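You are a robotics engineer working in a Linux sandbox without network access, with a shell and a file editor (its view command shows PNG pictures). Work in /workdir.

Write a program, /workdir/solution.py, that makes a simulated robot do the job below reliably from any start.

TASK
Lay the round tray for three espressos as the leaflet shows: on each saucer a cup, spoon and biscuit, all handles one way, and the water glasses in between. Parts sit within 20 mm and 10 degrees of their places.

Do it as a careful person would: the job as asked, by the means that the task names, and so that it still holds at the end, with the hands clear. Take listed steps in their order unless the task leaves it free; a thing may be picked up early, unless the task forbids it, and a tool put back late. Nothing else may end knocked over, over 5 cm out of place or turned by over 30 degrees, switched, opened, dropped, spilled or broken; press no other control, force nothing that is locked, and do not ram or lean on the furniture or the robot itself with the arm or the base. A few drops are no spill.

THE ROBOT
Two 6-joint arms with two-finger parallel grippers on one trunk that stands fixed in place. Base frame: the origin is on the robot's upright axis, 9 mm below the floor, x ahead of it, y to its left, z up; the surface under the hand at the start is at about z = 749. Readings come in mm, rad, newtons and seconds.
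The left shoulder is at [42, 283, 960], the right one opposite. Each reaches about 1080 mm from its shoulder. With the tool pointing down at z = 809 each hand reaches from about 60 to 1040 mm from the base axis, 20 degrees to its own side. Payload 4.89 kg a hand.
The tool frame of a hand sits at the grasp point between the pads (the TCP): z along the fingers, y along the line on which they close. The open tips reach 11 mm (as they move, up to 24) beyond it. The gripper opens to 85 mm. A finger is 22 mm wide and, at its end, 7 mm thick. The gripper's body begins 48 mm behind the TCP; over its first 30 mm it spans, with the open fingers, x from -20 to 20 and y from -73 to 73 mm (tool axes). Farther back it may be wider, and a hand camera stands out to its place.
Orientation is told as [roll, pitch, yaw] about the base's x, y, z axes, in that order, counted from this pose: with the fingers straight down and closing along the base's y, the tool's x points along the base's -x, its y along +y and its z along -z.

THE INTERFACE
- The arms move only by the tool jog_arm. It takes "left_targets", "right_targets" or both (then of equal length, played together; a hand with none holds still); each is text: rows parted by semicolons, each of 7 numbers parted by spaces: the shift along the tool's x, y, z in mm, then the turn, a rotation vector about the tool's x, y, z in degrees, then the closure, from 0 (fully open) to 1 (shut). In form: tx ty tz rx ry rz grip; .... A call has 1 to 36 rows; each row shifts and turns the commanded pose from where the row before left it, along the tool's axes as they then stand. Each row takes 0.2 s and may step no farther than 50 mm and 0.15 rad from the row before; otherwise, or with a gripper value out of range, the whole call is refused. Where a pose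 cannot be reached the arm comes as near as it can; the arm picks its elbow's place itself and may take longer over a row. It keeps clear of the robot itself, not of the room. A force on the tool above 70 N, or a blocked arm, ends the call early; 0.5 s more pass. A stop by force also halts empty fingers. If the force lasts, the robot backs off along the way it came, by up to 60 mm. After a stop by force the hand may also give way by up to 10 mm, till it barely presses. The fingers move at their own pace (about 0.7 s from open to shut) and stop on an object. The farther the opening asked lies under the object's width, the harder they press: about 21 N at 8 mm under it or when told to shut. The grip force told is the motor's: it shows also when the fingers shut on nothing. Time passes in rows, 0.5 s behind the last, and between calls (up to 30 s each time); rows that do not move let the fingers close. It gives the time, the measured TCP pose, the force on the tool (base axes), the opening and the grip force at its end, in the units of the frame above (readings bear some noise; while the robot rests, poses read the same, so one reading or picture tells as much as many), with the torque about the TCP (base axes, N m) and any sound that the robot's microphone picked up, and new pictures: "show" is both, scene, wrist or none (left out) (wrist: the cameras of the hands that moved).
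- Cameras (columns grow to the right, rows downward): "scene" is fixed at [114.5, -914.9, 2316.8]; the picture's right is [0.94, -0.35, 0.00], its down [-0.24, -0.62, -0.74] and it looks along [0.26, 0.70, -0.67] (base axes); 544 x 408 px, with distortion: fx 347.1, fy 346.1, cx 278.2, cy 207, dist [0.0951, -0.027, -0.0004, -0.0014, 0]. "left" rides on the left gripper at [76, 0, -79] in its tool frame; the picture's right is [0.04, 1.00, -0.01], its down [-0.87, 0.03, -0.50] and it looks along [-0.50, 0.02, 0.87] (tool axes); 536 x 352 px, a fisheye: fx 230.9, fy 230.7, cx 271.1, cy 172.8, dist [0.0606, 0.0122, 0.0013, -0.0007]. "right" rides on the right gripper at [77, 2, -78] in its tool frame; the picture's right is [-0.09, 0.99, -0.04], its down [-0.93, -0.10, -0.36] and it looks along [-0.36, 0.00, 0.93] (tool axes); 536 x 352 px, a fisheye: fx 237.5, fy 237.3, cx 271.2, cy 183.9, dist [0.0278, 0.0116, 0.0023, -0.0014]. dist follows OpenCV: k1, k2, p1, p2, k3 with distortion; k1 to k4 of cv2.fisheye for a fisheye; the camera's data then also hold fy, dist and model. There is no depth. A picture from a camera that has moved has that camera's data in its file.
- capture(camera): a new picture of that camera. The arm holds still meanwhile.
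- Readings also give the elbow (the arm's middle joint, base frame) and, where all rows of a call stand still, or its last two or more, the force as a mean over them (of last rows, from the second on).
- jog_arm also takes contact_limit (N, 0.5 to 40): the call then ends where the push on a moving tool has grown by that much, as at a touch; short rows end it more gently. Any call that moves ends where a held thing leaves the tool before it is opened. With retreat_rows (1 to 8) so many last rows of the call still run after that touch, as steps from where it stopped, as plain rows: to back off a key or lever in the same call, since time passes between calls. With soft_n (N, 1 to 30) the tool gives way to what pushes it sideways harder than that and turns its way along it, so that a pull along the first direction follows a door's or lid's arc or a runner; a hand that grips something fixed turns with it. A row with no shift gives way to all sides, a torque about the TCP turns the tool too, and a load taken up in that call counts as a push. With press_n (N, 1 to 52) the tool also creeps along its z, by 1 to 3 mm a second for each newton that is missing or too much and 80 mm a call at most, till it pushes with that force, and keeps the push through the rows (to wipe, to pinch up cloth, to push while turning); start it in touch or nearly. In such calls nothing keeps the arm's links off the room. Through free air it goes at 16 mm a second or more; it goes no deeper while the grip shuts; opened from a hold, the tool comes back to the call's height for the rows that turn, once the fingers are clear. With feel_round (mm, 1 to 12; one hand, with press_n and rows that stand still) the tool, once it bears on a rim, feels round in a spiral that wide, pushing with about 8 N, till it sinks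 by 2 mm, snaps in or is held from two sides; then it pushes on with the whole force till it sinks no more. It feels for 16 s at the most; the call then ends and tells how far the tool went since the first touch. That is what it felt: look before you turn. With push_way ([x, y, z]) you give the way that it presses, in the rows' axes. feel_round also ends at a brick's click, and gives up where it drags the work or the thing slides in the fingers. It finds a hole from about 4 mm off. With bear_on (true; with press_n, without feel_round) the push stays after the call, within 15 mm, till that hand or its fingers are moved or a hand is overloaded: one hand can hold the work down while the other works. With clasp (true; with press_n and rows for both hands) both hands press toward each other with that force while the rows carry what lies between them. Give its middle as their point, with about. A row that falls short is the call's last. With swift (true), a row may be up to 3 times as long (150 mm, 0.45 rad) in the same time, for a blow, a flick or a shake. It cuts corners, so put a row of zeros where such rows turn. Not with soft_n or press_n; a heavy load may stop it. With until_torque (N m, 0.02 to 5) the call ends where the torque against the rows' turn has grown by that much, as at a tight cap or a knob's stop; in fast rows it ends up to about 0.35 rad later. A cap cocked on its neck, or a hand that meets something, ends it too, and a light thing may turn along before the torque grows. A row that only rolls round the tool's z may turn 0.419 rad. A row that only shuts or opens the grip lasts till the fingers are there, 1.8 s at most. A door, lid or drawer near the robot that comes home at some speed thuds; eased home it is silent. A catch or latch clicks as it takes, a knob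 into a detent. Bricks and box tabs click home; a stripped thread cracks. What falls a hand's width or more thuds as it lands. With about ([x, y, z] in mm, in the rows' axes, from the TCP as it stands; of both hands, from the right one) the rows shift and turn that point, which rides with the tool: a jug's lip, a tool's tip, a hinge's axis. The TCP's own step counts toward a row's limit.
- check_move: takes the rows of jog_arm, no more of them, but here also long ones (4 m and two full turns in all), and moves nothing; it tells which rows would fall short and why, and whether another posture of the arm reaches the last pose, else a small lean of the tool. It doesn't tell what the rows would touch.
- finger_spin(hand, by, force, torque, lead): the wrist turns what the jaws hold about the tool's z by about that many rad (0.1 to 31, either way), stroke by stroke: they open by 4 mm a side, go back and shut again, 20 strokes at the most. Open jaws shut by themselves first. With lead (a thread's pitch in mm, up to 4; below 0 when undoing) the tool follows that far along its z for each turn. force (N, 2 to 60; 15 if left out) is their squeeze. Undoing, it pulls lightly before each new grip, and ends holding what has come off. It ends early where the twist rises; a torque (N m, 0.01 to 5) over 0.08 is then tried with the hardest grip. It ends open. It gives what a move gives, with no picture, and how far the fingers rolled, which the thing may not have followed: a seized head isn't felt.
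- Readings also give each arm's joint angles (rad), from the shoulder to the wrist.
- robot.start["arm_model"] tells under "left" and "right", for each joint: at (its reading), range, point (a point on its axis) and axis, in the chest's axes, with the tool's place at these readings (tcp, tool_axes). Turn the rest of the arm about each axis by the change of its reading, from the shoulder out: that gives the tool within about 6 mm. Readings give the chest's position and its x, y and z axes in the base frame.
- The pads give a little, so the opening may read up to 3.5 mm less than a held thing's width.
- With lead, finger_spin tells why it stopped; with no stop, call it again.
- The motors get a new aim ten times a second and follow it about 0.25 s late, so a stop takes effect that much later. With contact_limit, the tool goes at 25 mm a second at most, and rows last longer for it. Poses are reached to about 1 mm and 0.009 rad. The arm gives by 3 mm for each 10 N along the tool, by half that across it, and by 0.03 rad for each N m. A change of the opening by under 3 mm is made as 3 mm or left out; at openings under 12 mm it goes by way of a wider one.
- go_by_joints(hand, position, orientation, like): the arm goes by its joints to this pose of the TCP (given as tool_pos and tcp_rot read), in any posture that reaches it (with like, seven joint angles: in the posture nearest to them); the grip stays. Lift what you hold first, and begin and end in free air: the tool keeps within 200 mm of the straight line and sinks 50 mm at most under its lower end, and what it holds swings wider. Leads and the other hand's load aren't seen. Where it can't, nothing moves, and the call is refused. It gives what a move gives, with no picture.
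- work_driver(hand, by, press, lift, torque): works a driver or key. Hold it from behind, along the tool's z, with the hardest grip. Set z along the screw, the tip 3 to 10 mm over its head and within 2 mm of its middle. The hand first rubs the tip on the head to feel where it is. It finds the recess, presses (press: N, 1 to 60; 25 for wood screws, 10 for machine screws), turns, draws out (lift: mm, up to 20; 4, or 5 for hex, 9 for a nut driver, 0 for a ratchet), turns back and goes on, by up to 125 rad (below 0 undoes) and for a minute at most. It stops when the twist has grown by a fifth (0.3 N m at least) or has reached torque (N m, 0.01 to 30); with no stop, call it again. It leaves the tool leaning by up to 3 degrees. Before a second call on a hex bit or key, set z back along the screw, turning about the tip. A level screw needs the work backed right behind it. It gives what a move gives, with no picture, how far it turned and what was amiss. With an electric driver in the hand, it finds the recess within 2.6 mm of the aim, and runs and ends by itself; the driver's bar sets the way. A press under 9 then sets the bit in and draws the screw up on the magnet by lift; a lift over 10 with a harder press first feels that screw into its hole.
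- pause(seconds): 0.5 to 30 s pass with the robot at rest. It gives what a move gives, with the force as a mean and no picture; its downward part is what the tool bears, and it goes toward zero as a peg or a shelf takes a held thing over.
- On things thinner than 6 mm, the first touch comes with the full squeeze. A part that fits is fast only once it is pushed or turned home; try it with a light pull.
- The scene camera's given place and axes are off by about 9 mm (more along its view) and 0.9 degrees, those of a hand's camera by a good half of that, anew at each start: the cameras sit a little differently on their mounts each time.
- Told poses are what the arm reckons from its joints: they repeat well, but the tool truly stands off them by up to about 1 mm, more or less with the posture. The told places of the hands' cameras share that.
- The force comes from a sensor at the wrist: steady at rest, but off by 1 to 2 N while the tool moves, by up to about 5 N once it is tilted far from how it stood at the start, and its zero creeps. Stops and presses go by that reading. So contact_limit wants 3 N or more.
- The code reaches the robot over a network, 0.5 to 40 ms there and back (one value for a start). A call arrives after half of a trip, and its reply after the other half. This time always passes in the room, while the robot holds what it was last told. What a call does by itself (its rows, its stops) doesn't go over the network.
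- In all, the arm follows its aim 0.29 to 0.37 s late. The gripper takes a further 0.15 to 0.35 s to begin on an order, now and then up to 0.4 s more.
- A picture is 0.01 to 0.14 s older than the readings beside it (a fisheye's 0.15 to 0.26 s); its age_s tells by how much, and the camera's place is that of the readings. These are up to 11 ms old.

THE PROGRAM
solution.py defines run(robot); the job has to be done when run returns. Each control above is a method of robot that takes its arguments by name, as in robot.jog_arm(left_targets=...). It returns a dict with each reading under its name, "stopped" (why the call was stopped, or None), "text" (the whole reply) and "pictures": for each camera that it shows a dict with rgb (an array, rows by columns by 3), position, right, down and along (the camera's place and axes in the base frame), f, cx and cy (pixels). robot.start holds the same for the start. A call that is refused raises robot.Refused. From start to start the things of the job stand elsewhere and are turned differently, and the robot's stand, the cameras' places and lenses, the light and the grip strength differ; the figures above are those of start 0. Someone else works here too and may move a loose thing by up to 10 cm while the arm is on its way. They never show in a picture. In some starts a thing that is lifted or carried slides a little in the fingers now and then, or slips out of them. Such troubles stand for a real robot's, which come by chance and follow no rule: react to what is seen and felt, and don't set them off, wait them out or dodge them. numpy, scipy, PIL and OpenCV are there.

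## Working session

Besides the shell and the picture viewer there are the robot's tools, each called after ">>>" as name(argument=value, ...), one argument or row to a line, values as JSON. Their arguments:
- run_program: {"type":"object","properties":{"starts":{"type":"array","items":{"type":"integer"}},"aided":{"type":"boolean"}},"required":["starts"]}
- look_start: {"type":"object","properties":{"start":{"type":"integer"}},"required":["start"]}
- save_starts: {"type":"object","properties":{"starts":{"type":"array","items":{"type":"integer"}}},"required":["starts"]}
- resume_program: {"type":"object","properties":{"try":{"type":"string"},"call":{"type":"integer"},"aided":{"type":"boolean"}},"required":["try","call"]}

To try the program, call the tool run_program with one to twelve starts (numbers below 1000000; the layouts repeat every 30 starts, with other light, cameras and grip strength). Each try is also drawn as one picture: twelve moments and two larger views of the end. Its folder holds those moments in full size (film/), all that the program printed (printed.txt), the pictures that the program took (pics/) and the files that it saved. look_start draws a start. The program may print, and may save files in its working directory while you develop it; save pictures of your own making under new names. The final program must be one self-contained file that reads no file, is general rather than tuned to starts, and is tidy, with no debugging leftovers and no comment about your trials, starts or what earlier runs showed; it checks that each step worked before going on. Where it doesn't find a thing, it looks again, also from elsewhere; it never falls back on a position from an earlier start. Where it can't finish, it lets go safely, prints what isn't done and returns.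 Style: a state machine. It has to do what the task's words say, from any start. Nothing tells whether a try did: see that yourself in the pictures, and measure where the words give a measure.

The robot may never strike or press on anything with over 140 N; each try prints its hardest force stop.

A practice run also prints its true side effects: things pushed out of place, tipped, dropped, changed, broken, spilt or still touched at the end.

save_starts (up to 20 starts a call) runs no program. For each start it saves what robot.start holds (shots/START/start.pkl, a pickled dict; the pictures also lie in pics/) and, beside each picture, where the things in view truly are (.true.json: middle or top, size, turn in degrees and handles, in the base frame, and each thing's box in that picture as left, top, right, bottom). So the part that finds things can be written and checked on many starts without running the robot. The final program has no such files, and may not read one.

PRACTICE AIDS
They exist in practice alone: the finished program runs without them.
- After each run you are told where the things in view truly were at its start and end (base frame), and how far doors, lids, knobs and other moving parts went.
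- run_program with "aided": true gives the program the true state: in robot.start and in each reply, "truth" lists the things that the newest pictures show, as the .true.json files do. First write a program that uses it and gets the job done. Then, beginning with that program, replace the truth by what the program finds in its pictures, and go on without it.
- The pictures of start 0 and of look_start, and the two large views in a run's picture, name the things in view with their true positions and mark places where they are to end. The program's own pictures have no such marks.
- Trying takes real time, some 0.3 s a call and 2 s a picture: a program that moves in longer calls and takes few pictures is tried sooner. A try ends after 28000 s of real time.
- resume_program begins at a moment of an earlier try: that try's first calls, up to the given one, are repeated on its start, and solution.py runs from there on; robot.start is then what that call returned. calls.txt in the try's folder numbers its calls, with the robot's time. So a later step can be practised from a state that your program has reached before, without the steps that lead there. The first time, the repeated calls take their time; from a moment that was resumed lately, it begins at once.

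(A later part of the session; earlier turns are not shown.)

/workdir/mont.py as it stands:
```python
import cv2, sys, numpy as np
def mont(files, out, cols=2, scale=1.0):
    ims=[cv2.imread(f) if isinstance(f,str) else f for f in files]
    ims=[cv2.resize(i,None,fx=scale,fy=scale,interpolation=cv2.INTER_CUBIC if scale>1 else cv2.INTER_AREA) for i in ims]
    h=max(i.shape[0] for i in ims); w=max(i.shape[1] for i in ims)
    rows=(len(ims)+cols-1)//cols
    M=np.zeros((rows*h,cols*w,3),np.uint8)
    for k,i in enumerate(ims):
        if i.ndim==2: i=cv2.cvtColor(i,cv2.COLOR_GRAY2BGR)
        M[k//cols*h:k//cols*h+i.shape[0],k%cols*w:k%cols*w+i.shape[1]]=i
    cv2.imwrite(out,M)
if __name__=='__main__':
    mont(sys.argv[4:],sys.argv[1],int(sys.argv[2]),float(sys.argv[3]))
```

View /workdir/v/a.png

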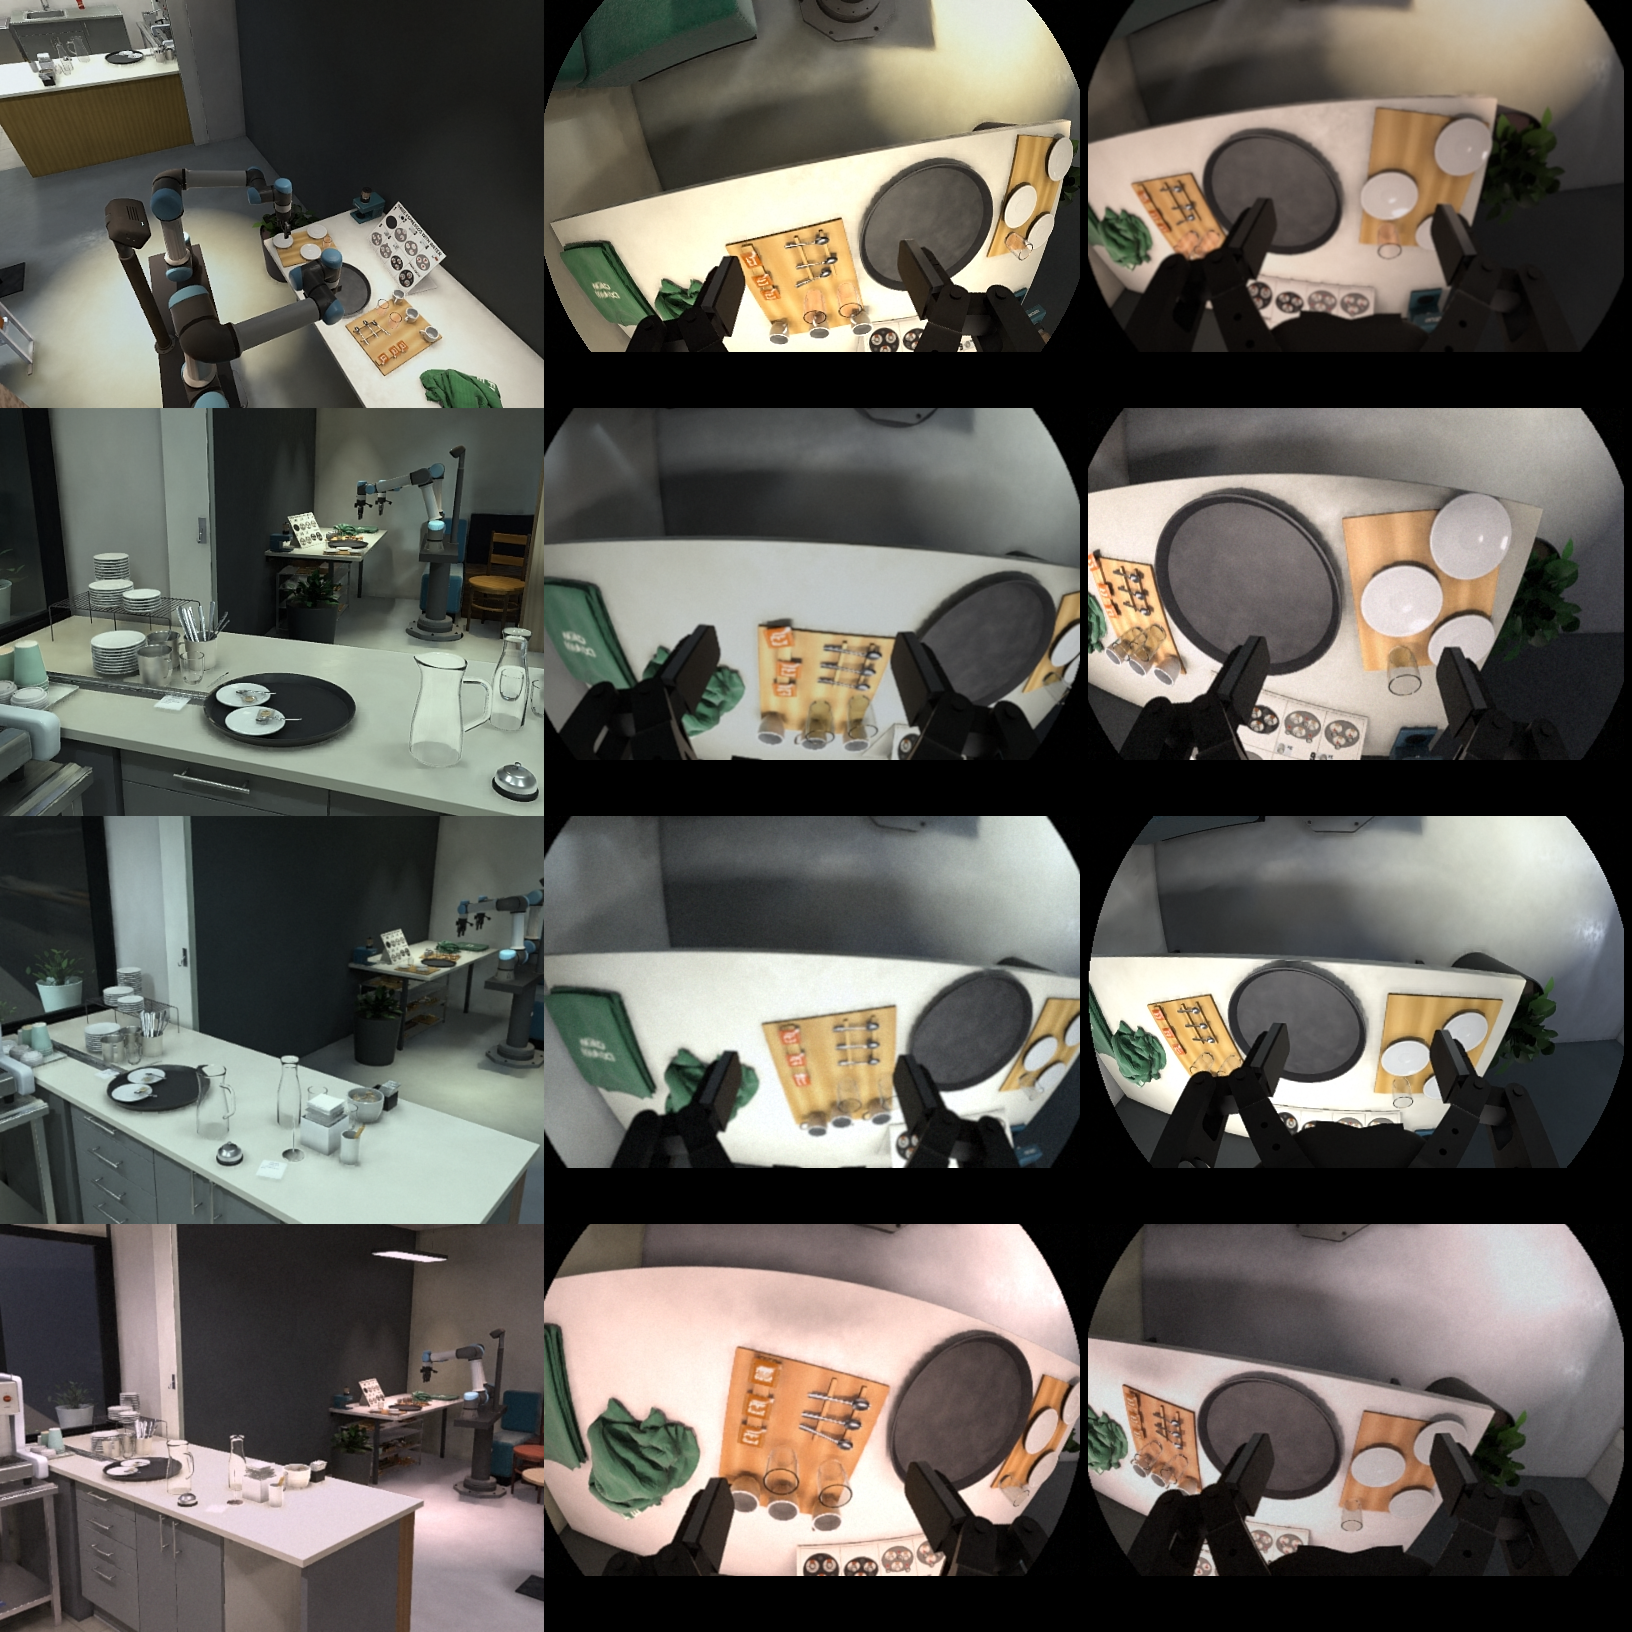

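View /workdir/v/b.png

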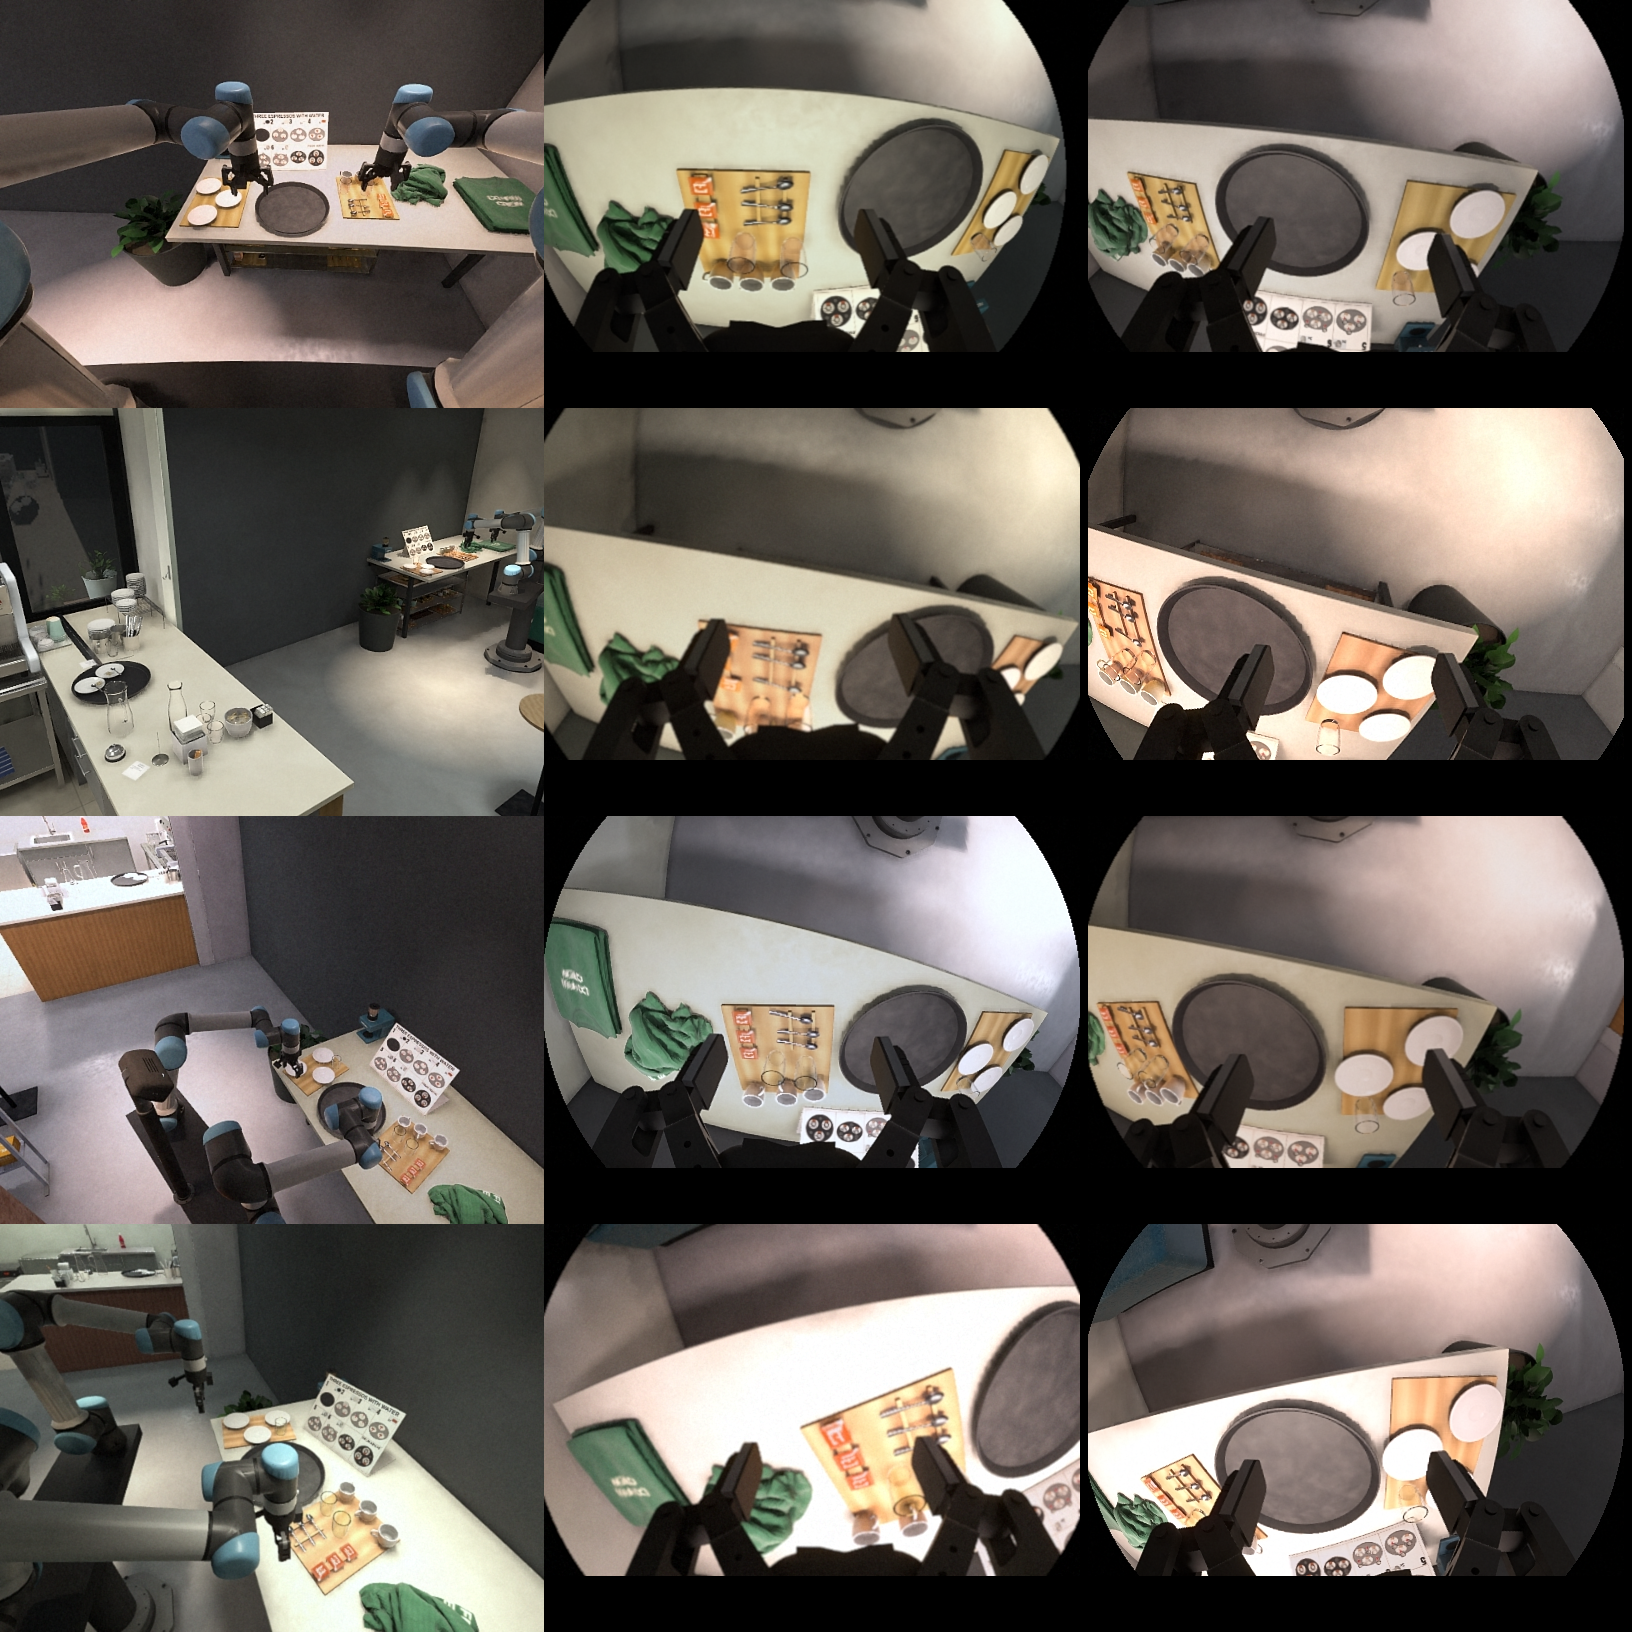

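>>> look_start(
  start=4,
)

```text
time: 0.0
left_tool_pos: [546.0, 127.7, 1044.9]
left_tcp_rot: [0.0, 0.0, 0.0]
left_contact_force: [-0.2, 0.2, 0.0]
left_ft_torque: [-0.03, -0.02, 0.0]
left_gripper_width: 85.3
left_gripper_force: 0.1
left_joint angles: [0.302, 0.166, 0.0, 1.644, 1.808, 1.571, 0.302]
left_elbow: [125.0, 392.0, 1378.9]
right_tool_pos: [604.1, -286.5, 1018.2]
right_tcp_rot: [0.002, 0.0, 0.0]
right_contact_force: [-0.1, -0.2, 0.0]
right_ft_torque: [0.02, -0.02, 0.0]
right_gripper_width: 85.3
right_gripper_force: 0.1
right_joint angles: [0.0, 0.168, 0.0, 1.712, 1.878, 1.569, -0.002]
right_elbow: [131.0, -413.1, 1379.0]
chest position: [0.1, 0.0, 959.9]
chest axes: [[1.0, -0.0003, 0.0], [0.0003, 1.0, 0.0], [0.0, 0.0, 1.0]]
head pan, tilt: [0.012, 0.782]
pictures: runs/003_start4/pics/000_scene.png, runs/003_start4/pics/000_right.png, runs/003_start4/pics/000_left.png
```

```bash
cd /workdir; cat > common.py <<'E'
import json, pickle, numpy as np
def truth(s):
    T={}
    for c in ['scene','left','right']:
        j=json.load(open(f'/workdir/shots/{s}/pics/000_{c}.true.json'))
        for t in j['things']:
            T[(t['name'],tuple(t['centre']))]=t
    return list(T.values())
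def start(s): return pickle.load(open(f'/workdir/shots/{s}/start.pkl','rb'))
E
python3 - <<'E'
from common import *
np.set_printoptions(precision=2,suppress=True,linewidth=200)
for s in range(30):
    T=truth(s); S=start(s)
    g=lambda n:[t for t in T if n in t['name']]
    tr=g('tray')[0]
    print(s,'tray',tr['centre'],tr['size'],tr['foot_top_z'],'sauc',[t['centre'][:2] for t in g('saucer')],g('saucer')[0]['size'], 'cup',[t['centre'][:2]+[t['yaw']] for t in g('cup')])
for s in range(30):
    S=start(s)
    out=[]
    for h in ['left','right']:
        p=S['pictures'][h]; R=np.diag([-1,1,-1.])
        out.append(f"{S[h+'_tool_pos']} {S[h+'_tcp_rot']} {R@(p['position']-S[h+'_tool_pos'])} {R@p['along']} f{p['f']} {p['rgb'].shape[:2]}")
    print(s,*out, S['pictures']['scene']['position'])
E
```

```text
0 tray [791.0, 22.0, 761.0] [339.0, 339.0, 25.0] [749.0, 773.0] sauc [[636.0, 428.0], [756.0, 291.0], [860.0, 428.0]] [122.0, 122.0, 18.0] cup [[1030.0, -150.0, -144.0], [1025.0, -257.0, -166.0], [1047.0, -358.0, 145.0]]
1 tray [801.0, 34.0, 754.0] [371.0, 371.0, 27.0] [740.0, 767.0] sauc [[665.0, 408.0], [782.0, 317.0], [865.0, 446.0]] [133.0, 133.0, 19.0] cup [[1028.0, -219.0, -8.0], [1016.0, -324.0, -60.0], [1006.0, -418.0, -39.0]]
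2 tray [776.0, -1.0, 759.0] [323.0, 323.0, 24.0] [747.0, 770.0] sauc [[755.0, 383.0], [832.0, 257.0], [936.0, 381.0]] [116.0, 116.0, 17.0] cup [[985.0, -203.0, -68.0], [998.0, -283.0, 47.0], [1035.0, -357.0, -83.0]]
3 tray [799.0, -97.0, 759.0] [350.0, 350.0, 26.0] [746.0, 772.0] sauc [[781.0, 298.0], [848.0, 161.0], [990.0, 261.0]] [126.0, 126.0, 18.0] cup [[966.0, -395.0, -35.0], [925.0, -469.0, -2.0], [883.0, -547.0, -114.0]]
4 tray [784.0, -4.0, 758.0] [347.0, 347.0, 25.0] [745.0, 771.0] sauc [[712.0, 395.0], [824.0, 303.0], [918.0, 421.0]] [125.0, 125.0, 18.0] cup [[982.0, -278.0, 32.0], [983.0, -363.0, -41.0], [974.0, -438.0, -85.0]]
5 tray [831.0, -154.0, 750.0] [376.0, 376.0, 28.0] [736.0, 764.0] sauc [[840.0, 250.0], [899.0, 110.0], [1033.0, 213.0]] [135.0, 135.0, 19.0] cup [[993.0, -451.0, -53.0], [967.0, -524.0, -71.0], [945.0, -619.0, -145.0]]
6 tray [791.0, -171.0, 762.0] [353.0, 353.0, 26.0] [749.0, 775.0] sauc [[763.0, 229.0], [844.0, 85.0], [955.0, 198.0]] [127.0, 127.0, 18.0] cup [[914.0, -408.0, -2.0], [915.0, -487.0, -160.0], [935.0, -571.0, 137.0]]
7 tray [787.0, 146.0, 756.0] [375.0, 375.0, 27.0] [742.0, 769.0] sauc [[631.0, 535.0], [723.0, 401.0], [846.0, 519.0]] [135.0, 135.0, 19.0] cup [[1016.0, -22.0, 44.0], [1036.0, -126.0, -170.0], [1057.0, -221.0, 157.0]]
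8 tray [793.0, -73.0, 755.0] [326.0, 326.0, 24.0] [743.0, 767.0] sauc [[780.0, 320.0], [864.0, 196.0], [987.0, 276.0]] [117.0, 117.0, 17.0] cup [[954.0, -402.0, 38.0], [963.0, -491.0, -90.0], [919.0, -568.0, -68.0]]
9 tray [798.0, -115.0, 749.0] [365.0, 365.0, 27.0] [736.0, 762.0] sauc [[787.0, 334.0], [835.0, 198.0], [967.0, 276.0]] [131.0, 131.0, 19.0] cup [[975.0, -389.0, 16.0], [952.0, -475.0, 6.0], [897.0, -559.0, -159.0]]
10 tray [783.0, 87.0, 759.0] [330.0, 330.0, 24.0] [747.0, 771.0] sauc [[591.0, 448.0], [713.0, 337.0], [806.0, 493.0]] [119.0, 119.0, 17.0] cup [[976.0, -91.0, 131.0], [997.0, -163.0, 24.0], [1020.0, -228.0, 153.0]]
11 tray [806.0, -134.0, 752.0] [353.0, 353.0, 26.0] [740.0, 765.0] sauc [[803.0, 283.0], [878.0, 129.0], [1015.0, 249.0]] [127.0, 127.0, 18.0] cup [[957.0, -450.0, -75.0], [941.0, -520.0, -28.0], [882.0, -608.0, 118.0]]
12 tray [786.0, -55.0, 753.0] [375.0, 375.0, 27.0] [739.0, 767.0] sauc [[673.0, 336.0], [804.0, 229.0], [911.0, 341.0]] [135.0, 135.0, 19.0] cup [[964.0, -302.0, 78.0], [987.0, -411.0, 163.0], [950.0, -503.0, -55.0]]
13 tray [797.0, 37.0, 749.0] [373.0, 373.0, 27.0] [735.0, 763.0] sauc [[620.0, 412.0], [739.0, 302.0], [815.0, 459.0]] [134.0, 134.0, 19.0] cup [[1021.0, -164.0, -10.0], [1071.0, -248.0, -48.0], [1084.0, -320.0, 16.0]]
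14 tray [857.0, -163.0, 760.0] [371.0, 371.0, 27.0] [747.0, 774.0] sauc [[804.0, 264.0], [876.0, 125.0], [978.0, 226.0]] [133.0, 133.0, 19.0] cup [[996.0, -448.0, -66.0], [960.0, -544.0, -65.0], [939.0, -624.0, -72.0]]
15 tray [775.0, 171.0, 744.0] [326.0, 326.0, 24.0] [732.0, 756.0] sauc [[601.0, 567.0], [677.0, 462.0], [754.0, 575.0]] [117.0, 117.0, 17.0] cup [[965.0, 9.0, 20.0], [997.0, -72.0, 68.0], [1035.0, -159.0, 8.0]]
16 tray [752.0, 97.0, 746.0] [331.0, 331.0, 24.0] [734.0, 758.0] sauc [[682.0, 511.0], [813.0, 386.0], [896.0, 506.0]] [119.0, 119.0, 17.0] cup [[1004.0, -156.0, -38.0], [1036.0, -244.0, 37.0], [1013.0, -332.0, 164.0]]
17 tray [805.0, 2.0, 751.0] [372.0, 372.0, 27.0] [737.0, 764.0] sauc [[672.0, 411.0], [765.0, 296.0], [905.0, 400.0]] [134.0, 134.0, 19.0] cup [[1023.0, -258.0, -28.0], [1032.0, -335.0, -24.0], [1005.0, -428.0, -109.0]]
18 tray [814.0, -155.0, 761.0] [370.0, 370.0, 27.0] [747.0, 774.0] sauc [[821.0, 285.0], [902.0, 98.0], [1011.0, 211.0]] [133.0, 133.0, 19.0] cup [[968.0, -483.0, -65.0], [933.0, -543.0, -13.0], [896.0, -618.0, -54.0]]
19 tray [772.0, 148.0, 748.0] [368.0, 368.0, 27.0] [734.0, 761.0] sauc [[599.0, 546.0], [709.0, 417.0], [834.0, 521.0]] [132.0, 132.0, 19.0] cup [[961.0, -36.0, -25.0], [993.0, -113.0, 6.0], [1020.0, -191.0, -119.0]]
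20 tray [793.0, 91.0, 754.0] [363.0, 363.0, 27.0] [740.0, 767.0] sauc [[606.0, 446.0], [748.0, 358.0], [791.0, 509.0]] [131.0, 131.0, 19.0] cup [[1051.0, -125.0, -30.0], [1036.0, -248.0, -166.0], [1045.0, -324.0, 159.0]]
21 tray [797.0, -7.0, 746.0] [376.0, 376.0, 28.0] [732.0, 760.0] sauc [[722.0, 392.0], [841.0, 263.0], [947.0, 400.0]] [135.0, 135.0, 19.0] cup [[975.0, -247.0, 167.0], [997.0, -347.0, -33.0], [969.0, -432.0, 35.0]]
22 tray [815.0, 102.0, 751.0] [344.0, 344.0, 25.0] [738.0, 764.0] sauc [[669.0, 491.0], [782.0, 377.0], [876.0, 504.0]] [124.0, 124.0, 18.0] cup [[1016.0, -146.0, -132.0], [1013.0, -225.0, -50.0], [1011.0, -308.0, 20.0]]
23 tray [786.0, 97.0, 761.0] [361.0, 361.0, 26.0] [747.0, 774.0] sauc [[603.0, 449.0], [714.0, 358.0], [796.0, 483.0]] [130.0, 130.0, 19.0] cup [[1042.0, -114.0, -33.0], [1054.0, -213.0, -47.0], [1038.0, -281.0, 117.0]]
24 tray [815.0, 37.0, 756.0] [353.0, 353.0, 26.0] [743.0, 769.0] sauc [[703.0, 421.0], [824.0, 304.0], [912.0, 431.0]] [127.0, 127.0, 18.0] cup [[963.0, -225.0, 63.0], [998.0, -323.0, -51.0], [969.0, -386.0, 171.0]]
25 tray [802.0, -22.0, 746.0] [372.0, 372.0, 27.0] [733.0, 760.0] sauc [[755.0, 412.0], [846.0, 259.0], [946.0, 363.0]] [134.0, 134.0, 19.0] cup [[977.0, -290.0, -63.0], [965.0, -381.0, -42.0], [979.0, -477.0, -53.0]]
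26 tray [825.0, 69.0, 748.0] [347.0, 347.0, 25.0] [735.0, 761.0] sauc [[658.0, 430.0], [759.0, 327.0], [824.0, 482.0]] [125.0, 125.0, 18.0] cup [[1037.0, -174.0, -42.0], [1046.0, -272.0, -52.0], [1061.0, -360.0, -47.0]]
27 tray [816.0, -45.0, 754.0] [364.0, 364.0, 27.0] [741.0, 768.0] sauc [[730.0, 328.0], [834.0, 221.0], [925.0, 339.0]] [131.0, 131.0, 19.0] cup [[928.0, -284.0, -148.0], [956.0, -371.0, -27.0], [956.0, -452.0, 110.0]]
28 tray [780.0, 16.0, 749.0] [359.0, 359.0, 26.0] [735.0, 762.0] sauc [[744.0, 435.0], [831.0, 289.0], [944.0, 390.0]] [129.0, 129.0, 19.0] cup [[995.0, -233.0, 26.0], [971.0, -317.0, 42.0], [965.0, -393.0, 155.0]]
29 tray [785.0, -89.0, 746.0] [346.0, 346.0, 25.0] [733.0, 759.0] sauc [[726.0, 321.0], [827.0, 211.0], [949.0, 306.0]] [124.0, 124.0, 18.0] cup [[966.0, -353.0, 49.0], [957.0, -454.0, -67.0], [928.0, -545.0, -129.0]]
0 [554.3, 218.5, 1086.3] [0.0, 0.0, 0.0] [ 76.5   0.5 -79.6] [-0.5   0.02  0.87] f230.9 (352, 536) [566.2, -226.4, 1086.3] [0.0, 0.0, 0.0] [ 77.2   1.5 -79.4] [-0.36  0.    0.93] f237.5 (352, 536) [ 114.5 -914.9 2316.8]
1 [666.9, 242.1, 1017.7] [0.0, 0.0, 0.0] [ 84.7   0.2 -79.9] [-0.45 -0.01  0.89] f238.5 (352, 536) [561.1, -327.0, 993.7] [-0.001, 0.002, 0.0] [ 81.8   4.7 -79. ] [-0.43 -0.06  0.9 ] f234.2 (352, 536) [   9.6 4936.2 1573.9]
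2 [542.6, 141.0, 1062.2] [0.0, 0.0, -0.001] [ 79.3  -2.7 -81.5] [-0.46  0.01  0.89] f228.3 (352, 536) [566.2, -362.6, 1057.6] [0.0, 0.0, 0.0] [ 84.6  -2.5 -79.7] [-0.45 -0.02  0.89] f239.4 (352, 536) [-1214.9  4896.4  1866.6]
3 [550.9, 103.9, 1074.3] [0.0, 0.0, 0.0] [ 76.    3.8 -78.6] [-0.45 -0.    0.9 ] f228.0 (352, 536) [663.2, -412.3, 1023.1] [0.0, 0.0, 0.0] [ 82.1  -5.6 -78.1] [-0.39 -0.01  0.92] f230.8 (352, 536) [-900.1 5516.2 1687.6]
4 [546.0, 127.7, 1044.9] [0.0, 0.0, 0.0] [ 85.2   2.  -79.1] [-0.46 -0.02  0.89] f220.5 (352, 536) [604.1, -286.5, 1018.2] [0.002, 0.0, 0.0] [ 77.4  -1.5 -78.1] [-0.5   0.06  0.87] f227.1 (352, 536) [   4.6    1.1 1500.4]
5 [550.2, 107.6, 1039.3] [0.0, 0.0, 0.0] [ 78.   -2.7 -77.9] [-0.43  0.05  0.9 ] f241.3 (352, 536) [479.5, -387.7, 999.9] [0.0, -0.002, 0.0] [ 81.7  -0.6 -77.8] [-0.46 -0.03  0.89] f245.5 (352, 536) [-932.3 4519.5 2319.3]
6 [558.6, 41.2, 1061.1] [0.0, 0.0, -0.002] [ 76.2  -1.8 -77.9] [-0.4   0.04  0.91] f228.9 (352, 536) [498.1, -427.4, 1092.0] [0.0, -0.002, 0.0] [ 81.2   2.7 -77.5] [-0.45 -0.01  0.89] f219.5 (352, 536) [-166.6 -793.7 2313.6]
7 [502.5, 248.3, 1070.2] [-0.002, -0.004, 0.002] [ 77.8   0.6 -76.9] [-0.41  0.07  0.91] f234.7 (352, 536) [689.8, -294.8, 979.8] [0.0, 0.001, 0.0] [ 79.9  -6.4 -81.4] [-0.47 -0.07  0.88] f228.2 (352, 536) [ 595.5 -714.6 1665.6]
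8 [595.2, 127.5, 978.6] [0.0, 0.002, 0.0] [ 80.1   6.3 -81.6] [-0.45 -0.03  0.89] f229.3 (352, 536) [571.6, -458.4, 987.2] [0.0, 0.0, 0.0] [ 85.1  -1.7 -78.3] [-0.36 -0.02  0.93] f242.1 (352, 536) [-988.3 3495.5 1927.6]
9 [547.7, 120.1, 994.9] [0.0, 0.0, -0.002] [ 77.9   2.2 -75.3] [-0.46 -0.    0.89] f224.1 (352, 536) [596.0, -414.2, 1027.5] [0.0, 0.0, -0.002] [ 84.   -4.2 -77.4] [-0.37  0.06  0.93] f241.0 (352, 536) [ 479.4 4700.2 2033.3]
10 [587.6, 220.9, 1074.1] [0.0, 0.0, -0.002] [ 81.4  -3.2 -76.1] [-0.36 -0.04  0.93] f219.8 (352, 536) [662.7, -234.5, 1047.9] [0.0, 0.0, 0.0] [ 79.1  -2.9 -75.8] [-0.43  0.02  0.9 ] f228.6 (352, 536) [-1679.6  2906.6  1962.6]
11 [637.7, 116.6, 1018.4] [0.0, 0.0, 0.0] [ 79.1  -2.5 -81.6] [-0.5   0.02  0.87] f236.9 (352, 536) [561.0, -532.9, 1016.6] [0.0, 0.0, 0.0] [ 76.4   2.3 -76.8] [-0.35  0.06  0.93] f210.6 (352, 536) [  81.1 3970.8 1314.5]
12 [634.0, 88.3, 995.3] [0.0, 0.0, 0.0] [ 82.7  -2.  -80.6] [-0.43  0.04  0.9 ] f249.1 (352, 536) [561.6, -440.6, 1077.0] [0.0, 0.002, -0.002] [ 80.2  -0.5 -77. ] [-0.42 -0.03  0.91] f248.7 (352, 536) [ 592.3 -868.9 1769. ]
13 [549.9, 268.4, 1036.5] [0.0, 0.0, 0.0] [ 82.9   0.2 -76.3] [-0.43 -0.01  0.9 ] f212.2 (352, 536) [650.8, -382.1, 1060.0] [0.0, 0.0, 0.0] [ 84.7   1.4 -80. ] [-0.43 -0.07  0.9 ] f217.5 (352, 536) [-872.3 -951.3 1454. ]
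14 [555.1, 79.0, 1033.6] [0.0, 0.0, -0.002] [ 84.8  -1.4 -81.1] [-0.35  0.05  0.93] f238.4 (352, 536) [522.8, -441.5, 1003.0] [0.0, 0.0, 0.0] [ 83.8   3.6 -82. ] [-0.41 -0.02  0.91] f237.8 (352, 536) [-474.2 3585.8 1633.4]
15 [663.1, 434.7, 974.1] [0.0, -0.002, 0.0] [ 78.3   2.  -80.8] [-0.49  0.05  0.87] f235.2 (352, 536) [679.6, -213.7, 996.1] [0.0, 0.0, 0.0] [ 77.1  -0.7 -78.3] [-0.47  0.03  0.88] f240.9 (352, 536) [  51.4 -363.8 2272.7]
16 [589.9, 296.3, 990.8] [0.0, 0.0, 0.0] [ 83.    5.4 -81.5] [-0.47 -0.05  0.88] f241.6 (352, 536) [643.4, -299.5, 1019.8] [0.0, 0.0, 0.0] [ 76.4  -2.7 -75.6] [-0.46 -0.06  0.89] f230.9 (352, 536) [-1438.1  3887.4  1549. ]
17 [545.1, 130.8, 1064.9] [0.0, 0.0, 0.0] [ 77.6   3.2 -82.1] [-0.5   0.05  0.86] f226.0 (352, 536) [617.9, -393.7, 977.9] [0.0, 0.0, 0.002] [ 82.   -3.3 -78.7] [-0.41 -0.03  0.91] f230.1 (352, 536) [ 562.3 -819.8 1787.8]
18 [560.2, 17.1, 1069.0] [0.0, 0.0, 0.0] [ 82.4   1.3 -77.4] [-0.39  0.01  0.92] f243.6 (352, 536) [591.2, -421.1, 1071.1] [0.0, 0.0, 0.0] [ 77.7  -4.9 -81.1] [-0.37 -0.07  0.93] f247.1 (352, 536) [ 303.6 -660.1 2187.3]
19 [703.8, 367.2, 1000.8] [0.0, 0.001, 0.0] [ 79.2  -5.8 -79.9] [-0.49 -0.06  0.87] f217.0 (352, 536) [524.6, -197.0, 1031.3] [0.0, 0.0, 0.0] [ 83.1   2.3 -78.1] [-0.48 -0.05  0.88] f222.9 (352, 536) [ 458.  -672.9 1770.1]
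20 [715.9, 243.7, 989.2] [0.002, 0.0, 0.002] [ 82.2   0.  -76.8] [-0.37  0.06  0.93] f242.0 (352, 536) [688.3, -290.8, 1045.2] [-0.002, 0.0, 0.0] [ 79.2   0.5 -76.4] [-0.35 -0.05  0.93] f245.6 (352, 536) [-1777.5  4177.1  1749.6]
21 [582.1, 142.8, 1047.6] [0.0, 0.0, 0.0] [ 83.7   1.3 -80.2] [-0.43  0.06  0.9 ] f221.8 (352, 536) [537.9, -298.9, 971.6] [0.0, 0.0, 0.0] [ 75.1  -4.1 -78.3] [-0.49  0.02  0.87] f220.4 (352, 536) [-241.6 4392.1 1413.6]
22 [646.4, 292.9, 1056.0] [0.0, 0.0, -0.002] [ 78.2  -2.5 -77.1] [-0.41 -0.03  0.91] f238.3 (352, 536) [567.5, -237.9, 1001.8] [0.0, 0.0, 0.0] [ 78.4  -7.2 -76.6] [-0.41  0.03  0.91] f250.1 (352, 536) [-885.3 4258.8 1739.2]
23 [628.1, 353.3, 1089.2] [0.0, 0.002, 0.0] [ 75.7   4.1 -77.6] [-0.41  0.05  0.91] f230.8 (352, 536) [535.2, -274.5, 1063.0] [0.0, 0.0, 0.0] [ 79.7   4.3 -82.3] [-0.49  0.05  0.87] f238.9 (352, 536) [-880.8 4339.5 1526.3]
24 [708.4, 309.7, 1015.7] [0.0, -0.002, 0.0] [ 82.6  -2.4 -78.9] [-0.46  0.05  0.89] f223.3 (352, 536) [684.1, -302.3, 1031.8] [0.002, -0.002, 0.001] [ 79.1   3.4 -75.2] [-0.48 -0.04  0.88] f210.8 (352, 536) [-1672.6  5364.   1600.1]
25 [551.4, 99.9, 992.7] [0.0, 0.0, 0.0] [ 83.7   5.6 -78.6] [-0.35 -0.01  0.94] f224.6 (352, 536) [534.0, -376.6, 1004.2] [0.0, 0.0, 0.0] [ 85.5   2.  -78.2] [-0.37 -0.02  0.93] f228.2 (352, 536) [-247.3 4352.3 1570.2]
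26 [560.7, 253.2, 1011.9] [0.0, 0.0, 0.002] [ 75.4  -2.  -79.6] [-0.49 -0.01  0.87] f234.2 (352, 536) [644.2, -234.6, 1069.1] [0.002, 0.0, 0.0] [ 81.5   5.5 -79.5] [-0.47  0.05  0.88] f223.4 (352, 536) [ 755.4 -821.4 1599.7]
27 [608.1, 199.7, 1046.9] [0.0, -0.002, -0.002] [ 78.6  -5.7 -77.3] [-0.51 -0.03  0.86] f235.2 (352, 536) [632.4, -355.7, 1053.9] [0.0, -0.002, 0.0] [ 75.6   2.5 -78.7] [-0.36 -0.    0.93] f212.2 (352, 536) [-886.9 3374.4 1699.3]
28 [610.0, 241.2, 1016.1] [0.002, -0.002, 0.0] [ 83.1   3.8 -81.9] [-0.37 -0.03  0.93] f247.4 (352, 536) [529.6, -301.4, 1046.4] [0.0, 0.0, 0.0] [ 74.5  -2.6 -76.3] [-0.47  0.04  0.88] f234.4 (352, 536) [-444.5 4653.5 1974.7]
29 [547.0, 121.6, 1023.0] [0.0, 0.0, 0.0] [ 85.2  -2.3 -80.2] [-0.39  0.04  0.92] f249.1 (352, 536) [542.8, -347.2, 1011.2] [0.0, 0.0, 0.0] [ 84.    2.6 -80. ] [-0.48 -0.04  0.87] f240.6 (352, 536) [-544.1 3771.4 1331.7]
```

View /workdir/runs/003_start4/pics/000_scene.png

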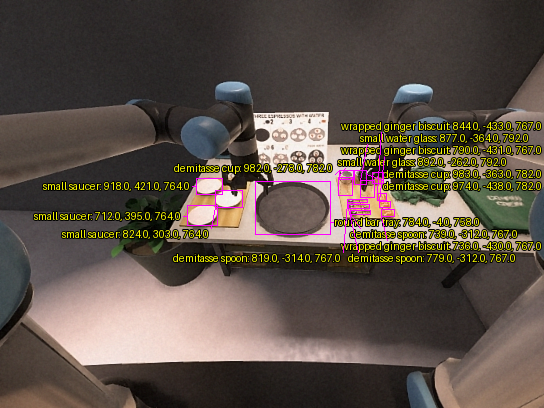

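```bash
cd /workdir; cat > base.py <<'E'
import numpy as np, cv2, pickle, json
from scipy.spatial.transform import Rotation as Rot
R0=np.diag([-1.,1,-1])
def rpy(r,p,y): return Rot.from_euler('xyz',[r,p,y],degrees=True).as_matrix()@R0
class Bot:
    def __init__(s,robot):
        s.r=robot; s.last=robot.start; s.grip={'left':0.,'right':0.}; s.shots=[]
        s.truth={}
    def pose(s,h):
        return np.array(s.last[h+'_tool_pos'],float), Rot.from_euler('xyz',s.last[h+'_tcp_rot']).as_matrix()@R0
    def rows(s,h,p,R,g,step=45,rstep=.14,start=None):
        p0,Ra=start or s.pose(h)
        rv=Rot.from_matrix(Ra.T@R).as_rotvec()
        n=max(1,int(np.ceil(np.linalg.norm(p-p0)/step)),int(np.ceil(np.linalg.norm(rv)/rstep)))
        out=[]
        for i in range(n):
            Ri=Ra@Rot.from_rotvec(rv*i/n).as_matrix()
            out.append([*(Ri.T@(p-p0)/n),*np.degrees(rv/n),g])
        return out
    def jog(s,h,rows,**k):
        for i in range(0,len(rows),36):
            t=';'.join(' '.join('%.3f'%v for v in r) for r in rows[i:i+36])
            s.last=s.r.jog_arm(**{h+'_targets':t},**k)
            if s.last['stopped']: print('STOP',s.last['stopped']); break
        return s.last
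    def move(s,h,p,R=None,g=None,step=45,**k):
        if g is not None: s.grip[h]=g
        if R is None: R=s.pose(h)[1]
        p=np.array(p,float)
        r=s.jog(h,s.rows(h,p,R,s.grip[h],step),**k)
        q,Q=s.pose(h)
        print('move',h,p.round(1),'err',(q-p).round(1),np.degrees(Rot.from_matrix(Q@R.T).as_rotvec()).round(2),'F',r[h+'_contact_force'],'w',r[h+'_gripper_width'],'t',r['time'])
        return r
    def setgrip(s,h,g,n=1):
        s.grip[h]=g
        r=s.jog(h,[[0,0,0,0,0,0,g]]*n)
        print('grip',h,g,r[h+'_gripper_width'],r[h+'_gripper_force'],'F',r[h+'_contact_force'],r[h+'_ft_torque'],'t',r['time'])
        return r
    def cap(s,c,tag=''):
        r=s.r.capture(camera=c)
        s.shots.append(dict(tag=tag,cam=c,pic=r['pictures'][c],truth=r.get('truth'),read={k:v for k,v in s.last.items() if k not in('pictures','truth')}))
        return r
    def save(s):
        pickle.dump(s.shots,open('shots.pkl','wb'))
def things(r,n):
    t=r['truth']
    if isinstance(t,dict): t=t.get('things',t)
    return [x for x in t if n in x['name']]
E
cat base.py > solution.py; cat >> solution.py <<'E'
def run(robot):
    b=Bot(robot)
    print(robot.start['truth'])
    print([k for k in dir(robot)])
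    tr=things(robot.start,'tray')[0]; c=np.array(tr['centre'])
    h='right'
    b.move('left',[550,400,1080])
    r=b.move(h,[c[0]+50,c[1],1000],rpy(0,-40,0))
    print(r['text'])
    r=b.cap(h); print(r['text']); print(r.keys())
    b.move(h,[c[0]+150,c[1],1000],rpy(0,-50,0)); b.cap(h)
    b.move(h,[c[0]+220,c[1],1000],rpy(0,-60,0)); b.cap(h)
    b.cap('scene')
    b.save()
E
```

```text
(no output)
```

>>> run_program(
  starts=[4],
  aided=true,
)

```text
start 4: the program ran to its end; ended at 9 s after 8 calls; force stops 0; side effects: none; picture: runs/004_start4/film.png
truly, at the start (base frame, mm): round bar tray middle [784.0, -4.0, 758.0], turned -112.0 degrees; small saucer middle [712.0, 395.0, 764.0], turned -135.0 degrees; demitasse cup middle [982.0, -278.0, 782.0], turned 32.0 degrees; demitasse spoon middle [739.0, -312.0, 767.0], turned 104.0 degrees; wrapped ginger biscuit middle [736.0, -430.0, 767.0], turned 89.0 degrees; small water glass middle [892.0, -262.0, 792.0], turned 147.0 degrees; small saucer middle [824.0, 303.0, 764.0], turned -172.0 degrees; demitasse cup middle [983.0, -363.0, 782.0], turned -41.0 degrees; demitasse spoon middle [779.0, -312.0, 767.0], turned 89.0 degrees; wrapped ginger biscuit middle [790.0, -431.0, 767.0], turned 89.0 degrees; small water glass middle [877.0, -364.0, 792.0], turned -166.0 degrees; small saucer middle [918.0, 421.0, 764.0], turned -179.0 degrees; demitasse cup middle [974.0, -438.0, 782.0], turned -85.0 degrees; demitasse spoon middle [819.0, -314.0, 767.0], turned 101.0 degrees; wrapped ginger biscuit middle [844.0, -433.0, 767.0], turned 177.0 degrees; small water glass middle [931.0, 275.0, 792.0], turned -45.0 degrees
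truly, at the end (base frame, mm): round bar tray middle [784.0, -4.0, 758.0], turned -112.0 degrees; small saucer middle [712.0, 395.0, 764.0], turned -135.0 degrees; demitasse cup middle [982.0, -278.0, 782.0], turned 32.0 degrees; demitasse spoon middle [739.0, -312.0, 767.0], turned 104.0 degrees; wrapped ginger biscuit middle [736.0, -430.0, 767.0], turned 89.0 degrees; small water glass middle [892.0, -262.0, 792.0], turned 147.0 degrees; small saucer middle [824.0, 303.0, 764.0], turned -172.0 degrees; demitasse cup middle [983.0, -363.0, 782.0], turned -41.0 degrees; demitasse spoon middle [779.0, -312.0, 767.0], turned 89.0 degrees; wrapped ginger biscuit middle [790.0, -431.0, 767.0], turned 89.0 degrees; small water glass middle [877.0, -364.0, 792.0], turned -166.0 degrees; small saucer middle [918.0, 421.0, 764.0], turned -179.0 degrees; demitasse cup middle [974.0, -438.0, 782.0], turned -85.0 degrees; demitasse spoon middle [819.0, -314.0, 767.0], turned 101.0 degrees; wrapped ginger biscuit middle [844.0, -433.0, 767.0], turned 177.0 degrees; small water glass middle [931.0, 275.0, 792.0], turned -45.0 degrees
'small saucer', 'centre': [918.0, 421.0, 764.0], 'size': [125.0, 125.0, 18.0], 'yaw': -179.0, 'tilt': 0, 'foot_top_z': [755.0, 773.0]}, {'name': 'demitasse cup', 'centre': [974.0, -438.0, 782.0], 'size': [81.0, 57.0, 54.0], 'yaw': -85.0, 'tilt': 0, 'foot_top_z': [755.0, 809.0]}, {'name': 'demitasse spoon', 'centre': [819.0, -314.0, 767.0], 'size': [98.0, 20.0, 9.0], 'yaw': 101.0, 'tilt': 1, 'foot_top_z': [761.0, 773.0]}, {'name': 'wrapped ginger biscuit', 'centre': [844.0, -433.0, 767.0], 'size': [44.0, 37.0, 9.0], 'yaw': 177.0, 'tilt': 0, 'foot_top_z': [763.0, 772.0]}, {'name': 'small water glass', 'centre': [931.0, 275.0, 792.0], 'size': [54.0, 53.0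, 74.0], 'yaw': -45.0, 'tilt': 0, 'foot_top_z': [755.0, 829.0]}]
['Refused', '__class__', '__copy__', '__deepcopy__', '__delattr__', '__dict__', '__dir__', '__doc__', '__eq__', '__firstlineno__', '__format__', '__ge__', '__getattr__', '__getattribute__', '__getstate__', '__gt__', '__hash__', '__init__', '__init_subclass__', '__le__', '__lt__', '__module__', '__ne__', '__new__', '__reduce__', '__reduce_ex__', '__repr__', '__setattr__', '__sizeof__', '__static_attributes__', '__str__', '__subclasshook__', '__weakref__', '_answer', '_n', 'start']
move left [ 550.  400. 1080.] err [-0.2  0.2 -0.2] [-0.17  0.    0.  ] F [-0.3, -0.9, 0.1] w 85.3 t 2.1
move right [ 834.   -4. 1000.] err [ 0.5 -0.4  0. ] [-0.26  0.12 -0.22] F [-0.3, 1.3, -0.7] w 85.3 t 5.3
time: 5.3
left_tool_pos: [549.9, 400.2, 1079.7]
left_tcp_rot: [0.0, 0.0, 0.0]
left_contact_force: [-0.1, -0.5, -0.6]
left_ft_torque: [0.08, -0.03, -0.01]
left_gripper_width: 85.3
left_gripper_force: 0.0
left_joint angles: [-0.237, -0.037, 0.0, 1.768, 1.731, 1.571, -0.237]
left_elbow: [47.0, 410.2, 1385.0]
right_tool_pos: [834.5, -4.4, 1000.0]
right_tcp_rot: [-0.006, -0.696, 0.0]
right_contact_force: [-0.3, 1.3, -0.7]
right_ft_torque: [-0.14, -0.06, -0.13]
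right_gripper_width: 85.3
right_gripper_force: 0.1
right_joint angles: [0.412, 0.754, 0.0, 1.196, 2.601, 1.834, 0.325]
right_elbow: [324.0, -296.9, 1269.8]
right joints allow a turn about the tool's z of: [2.618, -3.316]
chest position: [0.1, 0.0, 959.9]
chest axes: [[1.0, 0.0, 0.0], [0.0, 1.0, 0.0], [0.0, 0.0, 1.0]]
head pan, tilt: [0.012, 0.782]
taken
dict_keys(['stopped', 'text', 'taken', 'truth', 'pictures'])
move right [ 934.   -4. 1000.] err [-0.6  1.4 -0.4] [ 0.22 -0.13  0.15] F [0.7, 1.7, -0.9] w 85.3 t 7.5
move right [1004.   -4. 1000.] err [ 0.1 -0.3  0.3] [0.2  0.18 0.06] F [1.3, 1.4, -1.5] w 85.3 t 8.6
```

```bash
cd /workdir; ls -R runs/004_start4; cat runs/004_start4/calls.txt; python3 - <<'E'
import pickle,cv2,glob
from mont import mont
f=glob.glob('runs/004_start4/**/shots.pkl',recursive=True)[0]
S=pickle.load(open(f,'rb'))
mont([s['pic']['rgb'][::-1,::-1,::-1].copy() for s in S[:3]]+[S[3]['pic']['rgb'][...,::-1].copy()],'v/a.png',2,1.8)
E
```

```text
runs/004_start4:
calls.txt
film
film.png
pics
printed.txt
shots.pkl
solution.py

runs/004_start4/film:
00_0s.png
01_0s.png
02_5s.png
03_5s.png
04_5s.png
05_5s.png
06_9s.png
07_9s.png
08_9s.png
09_9s.png
10_9s.png
11_9s.png

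runs/004_start4/pics:
000_left.json
000_left.png
000_right.json
000_right.png
000_scene.json
000_scene.png
004_right.json
004_right.png
006_right.json
006_right.png
008_right.json
008_right.png
009_scene.json
009_scene.png
1 2.1 s jog_arm
2 5.3 s jog_arm
3 5.4 s capture
4 7.5 s jog_arm
5 7.5 s capture
6 8.6 s jog_arm
7 8.7 s capture
8 8.7 s capture
```

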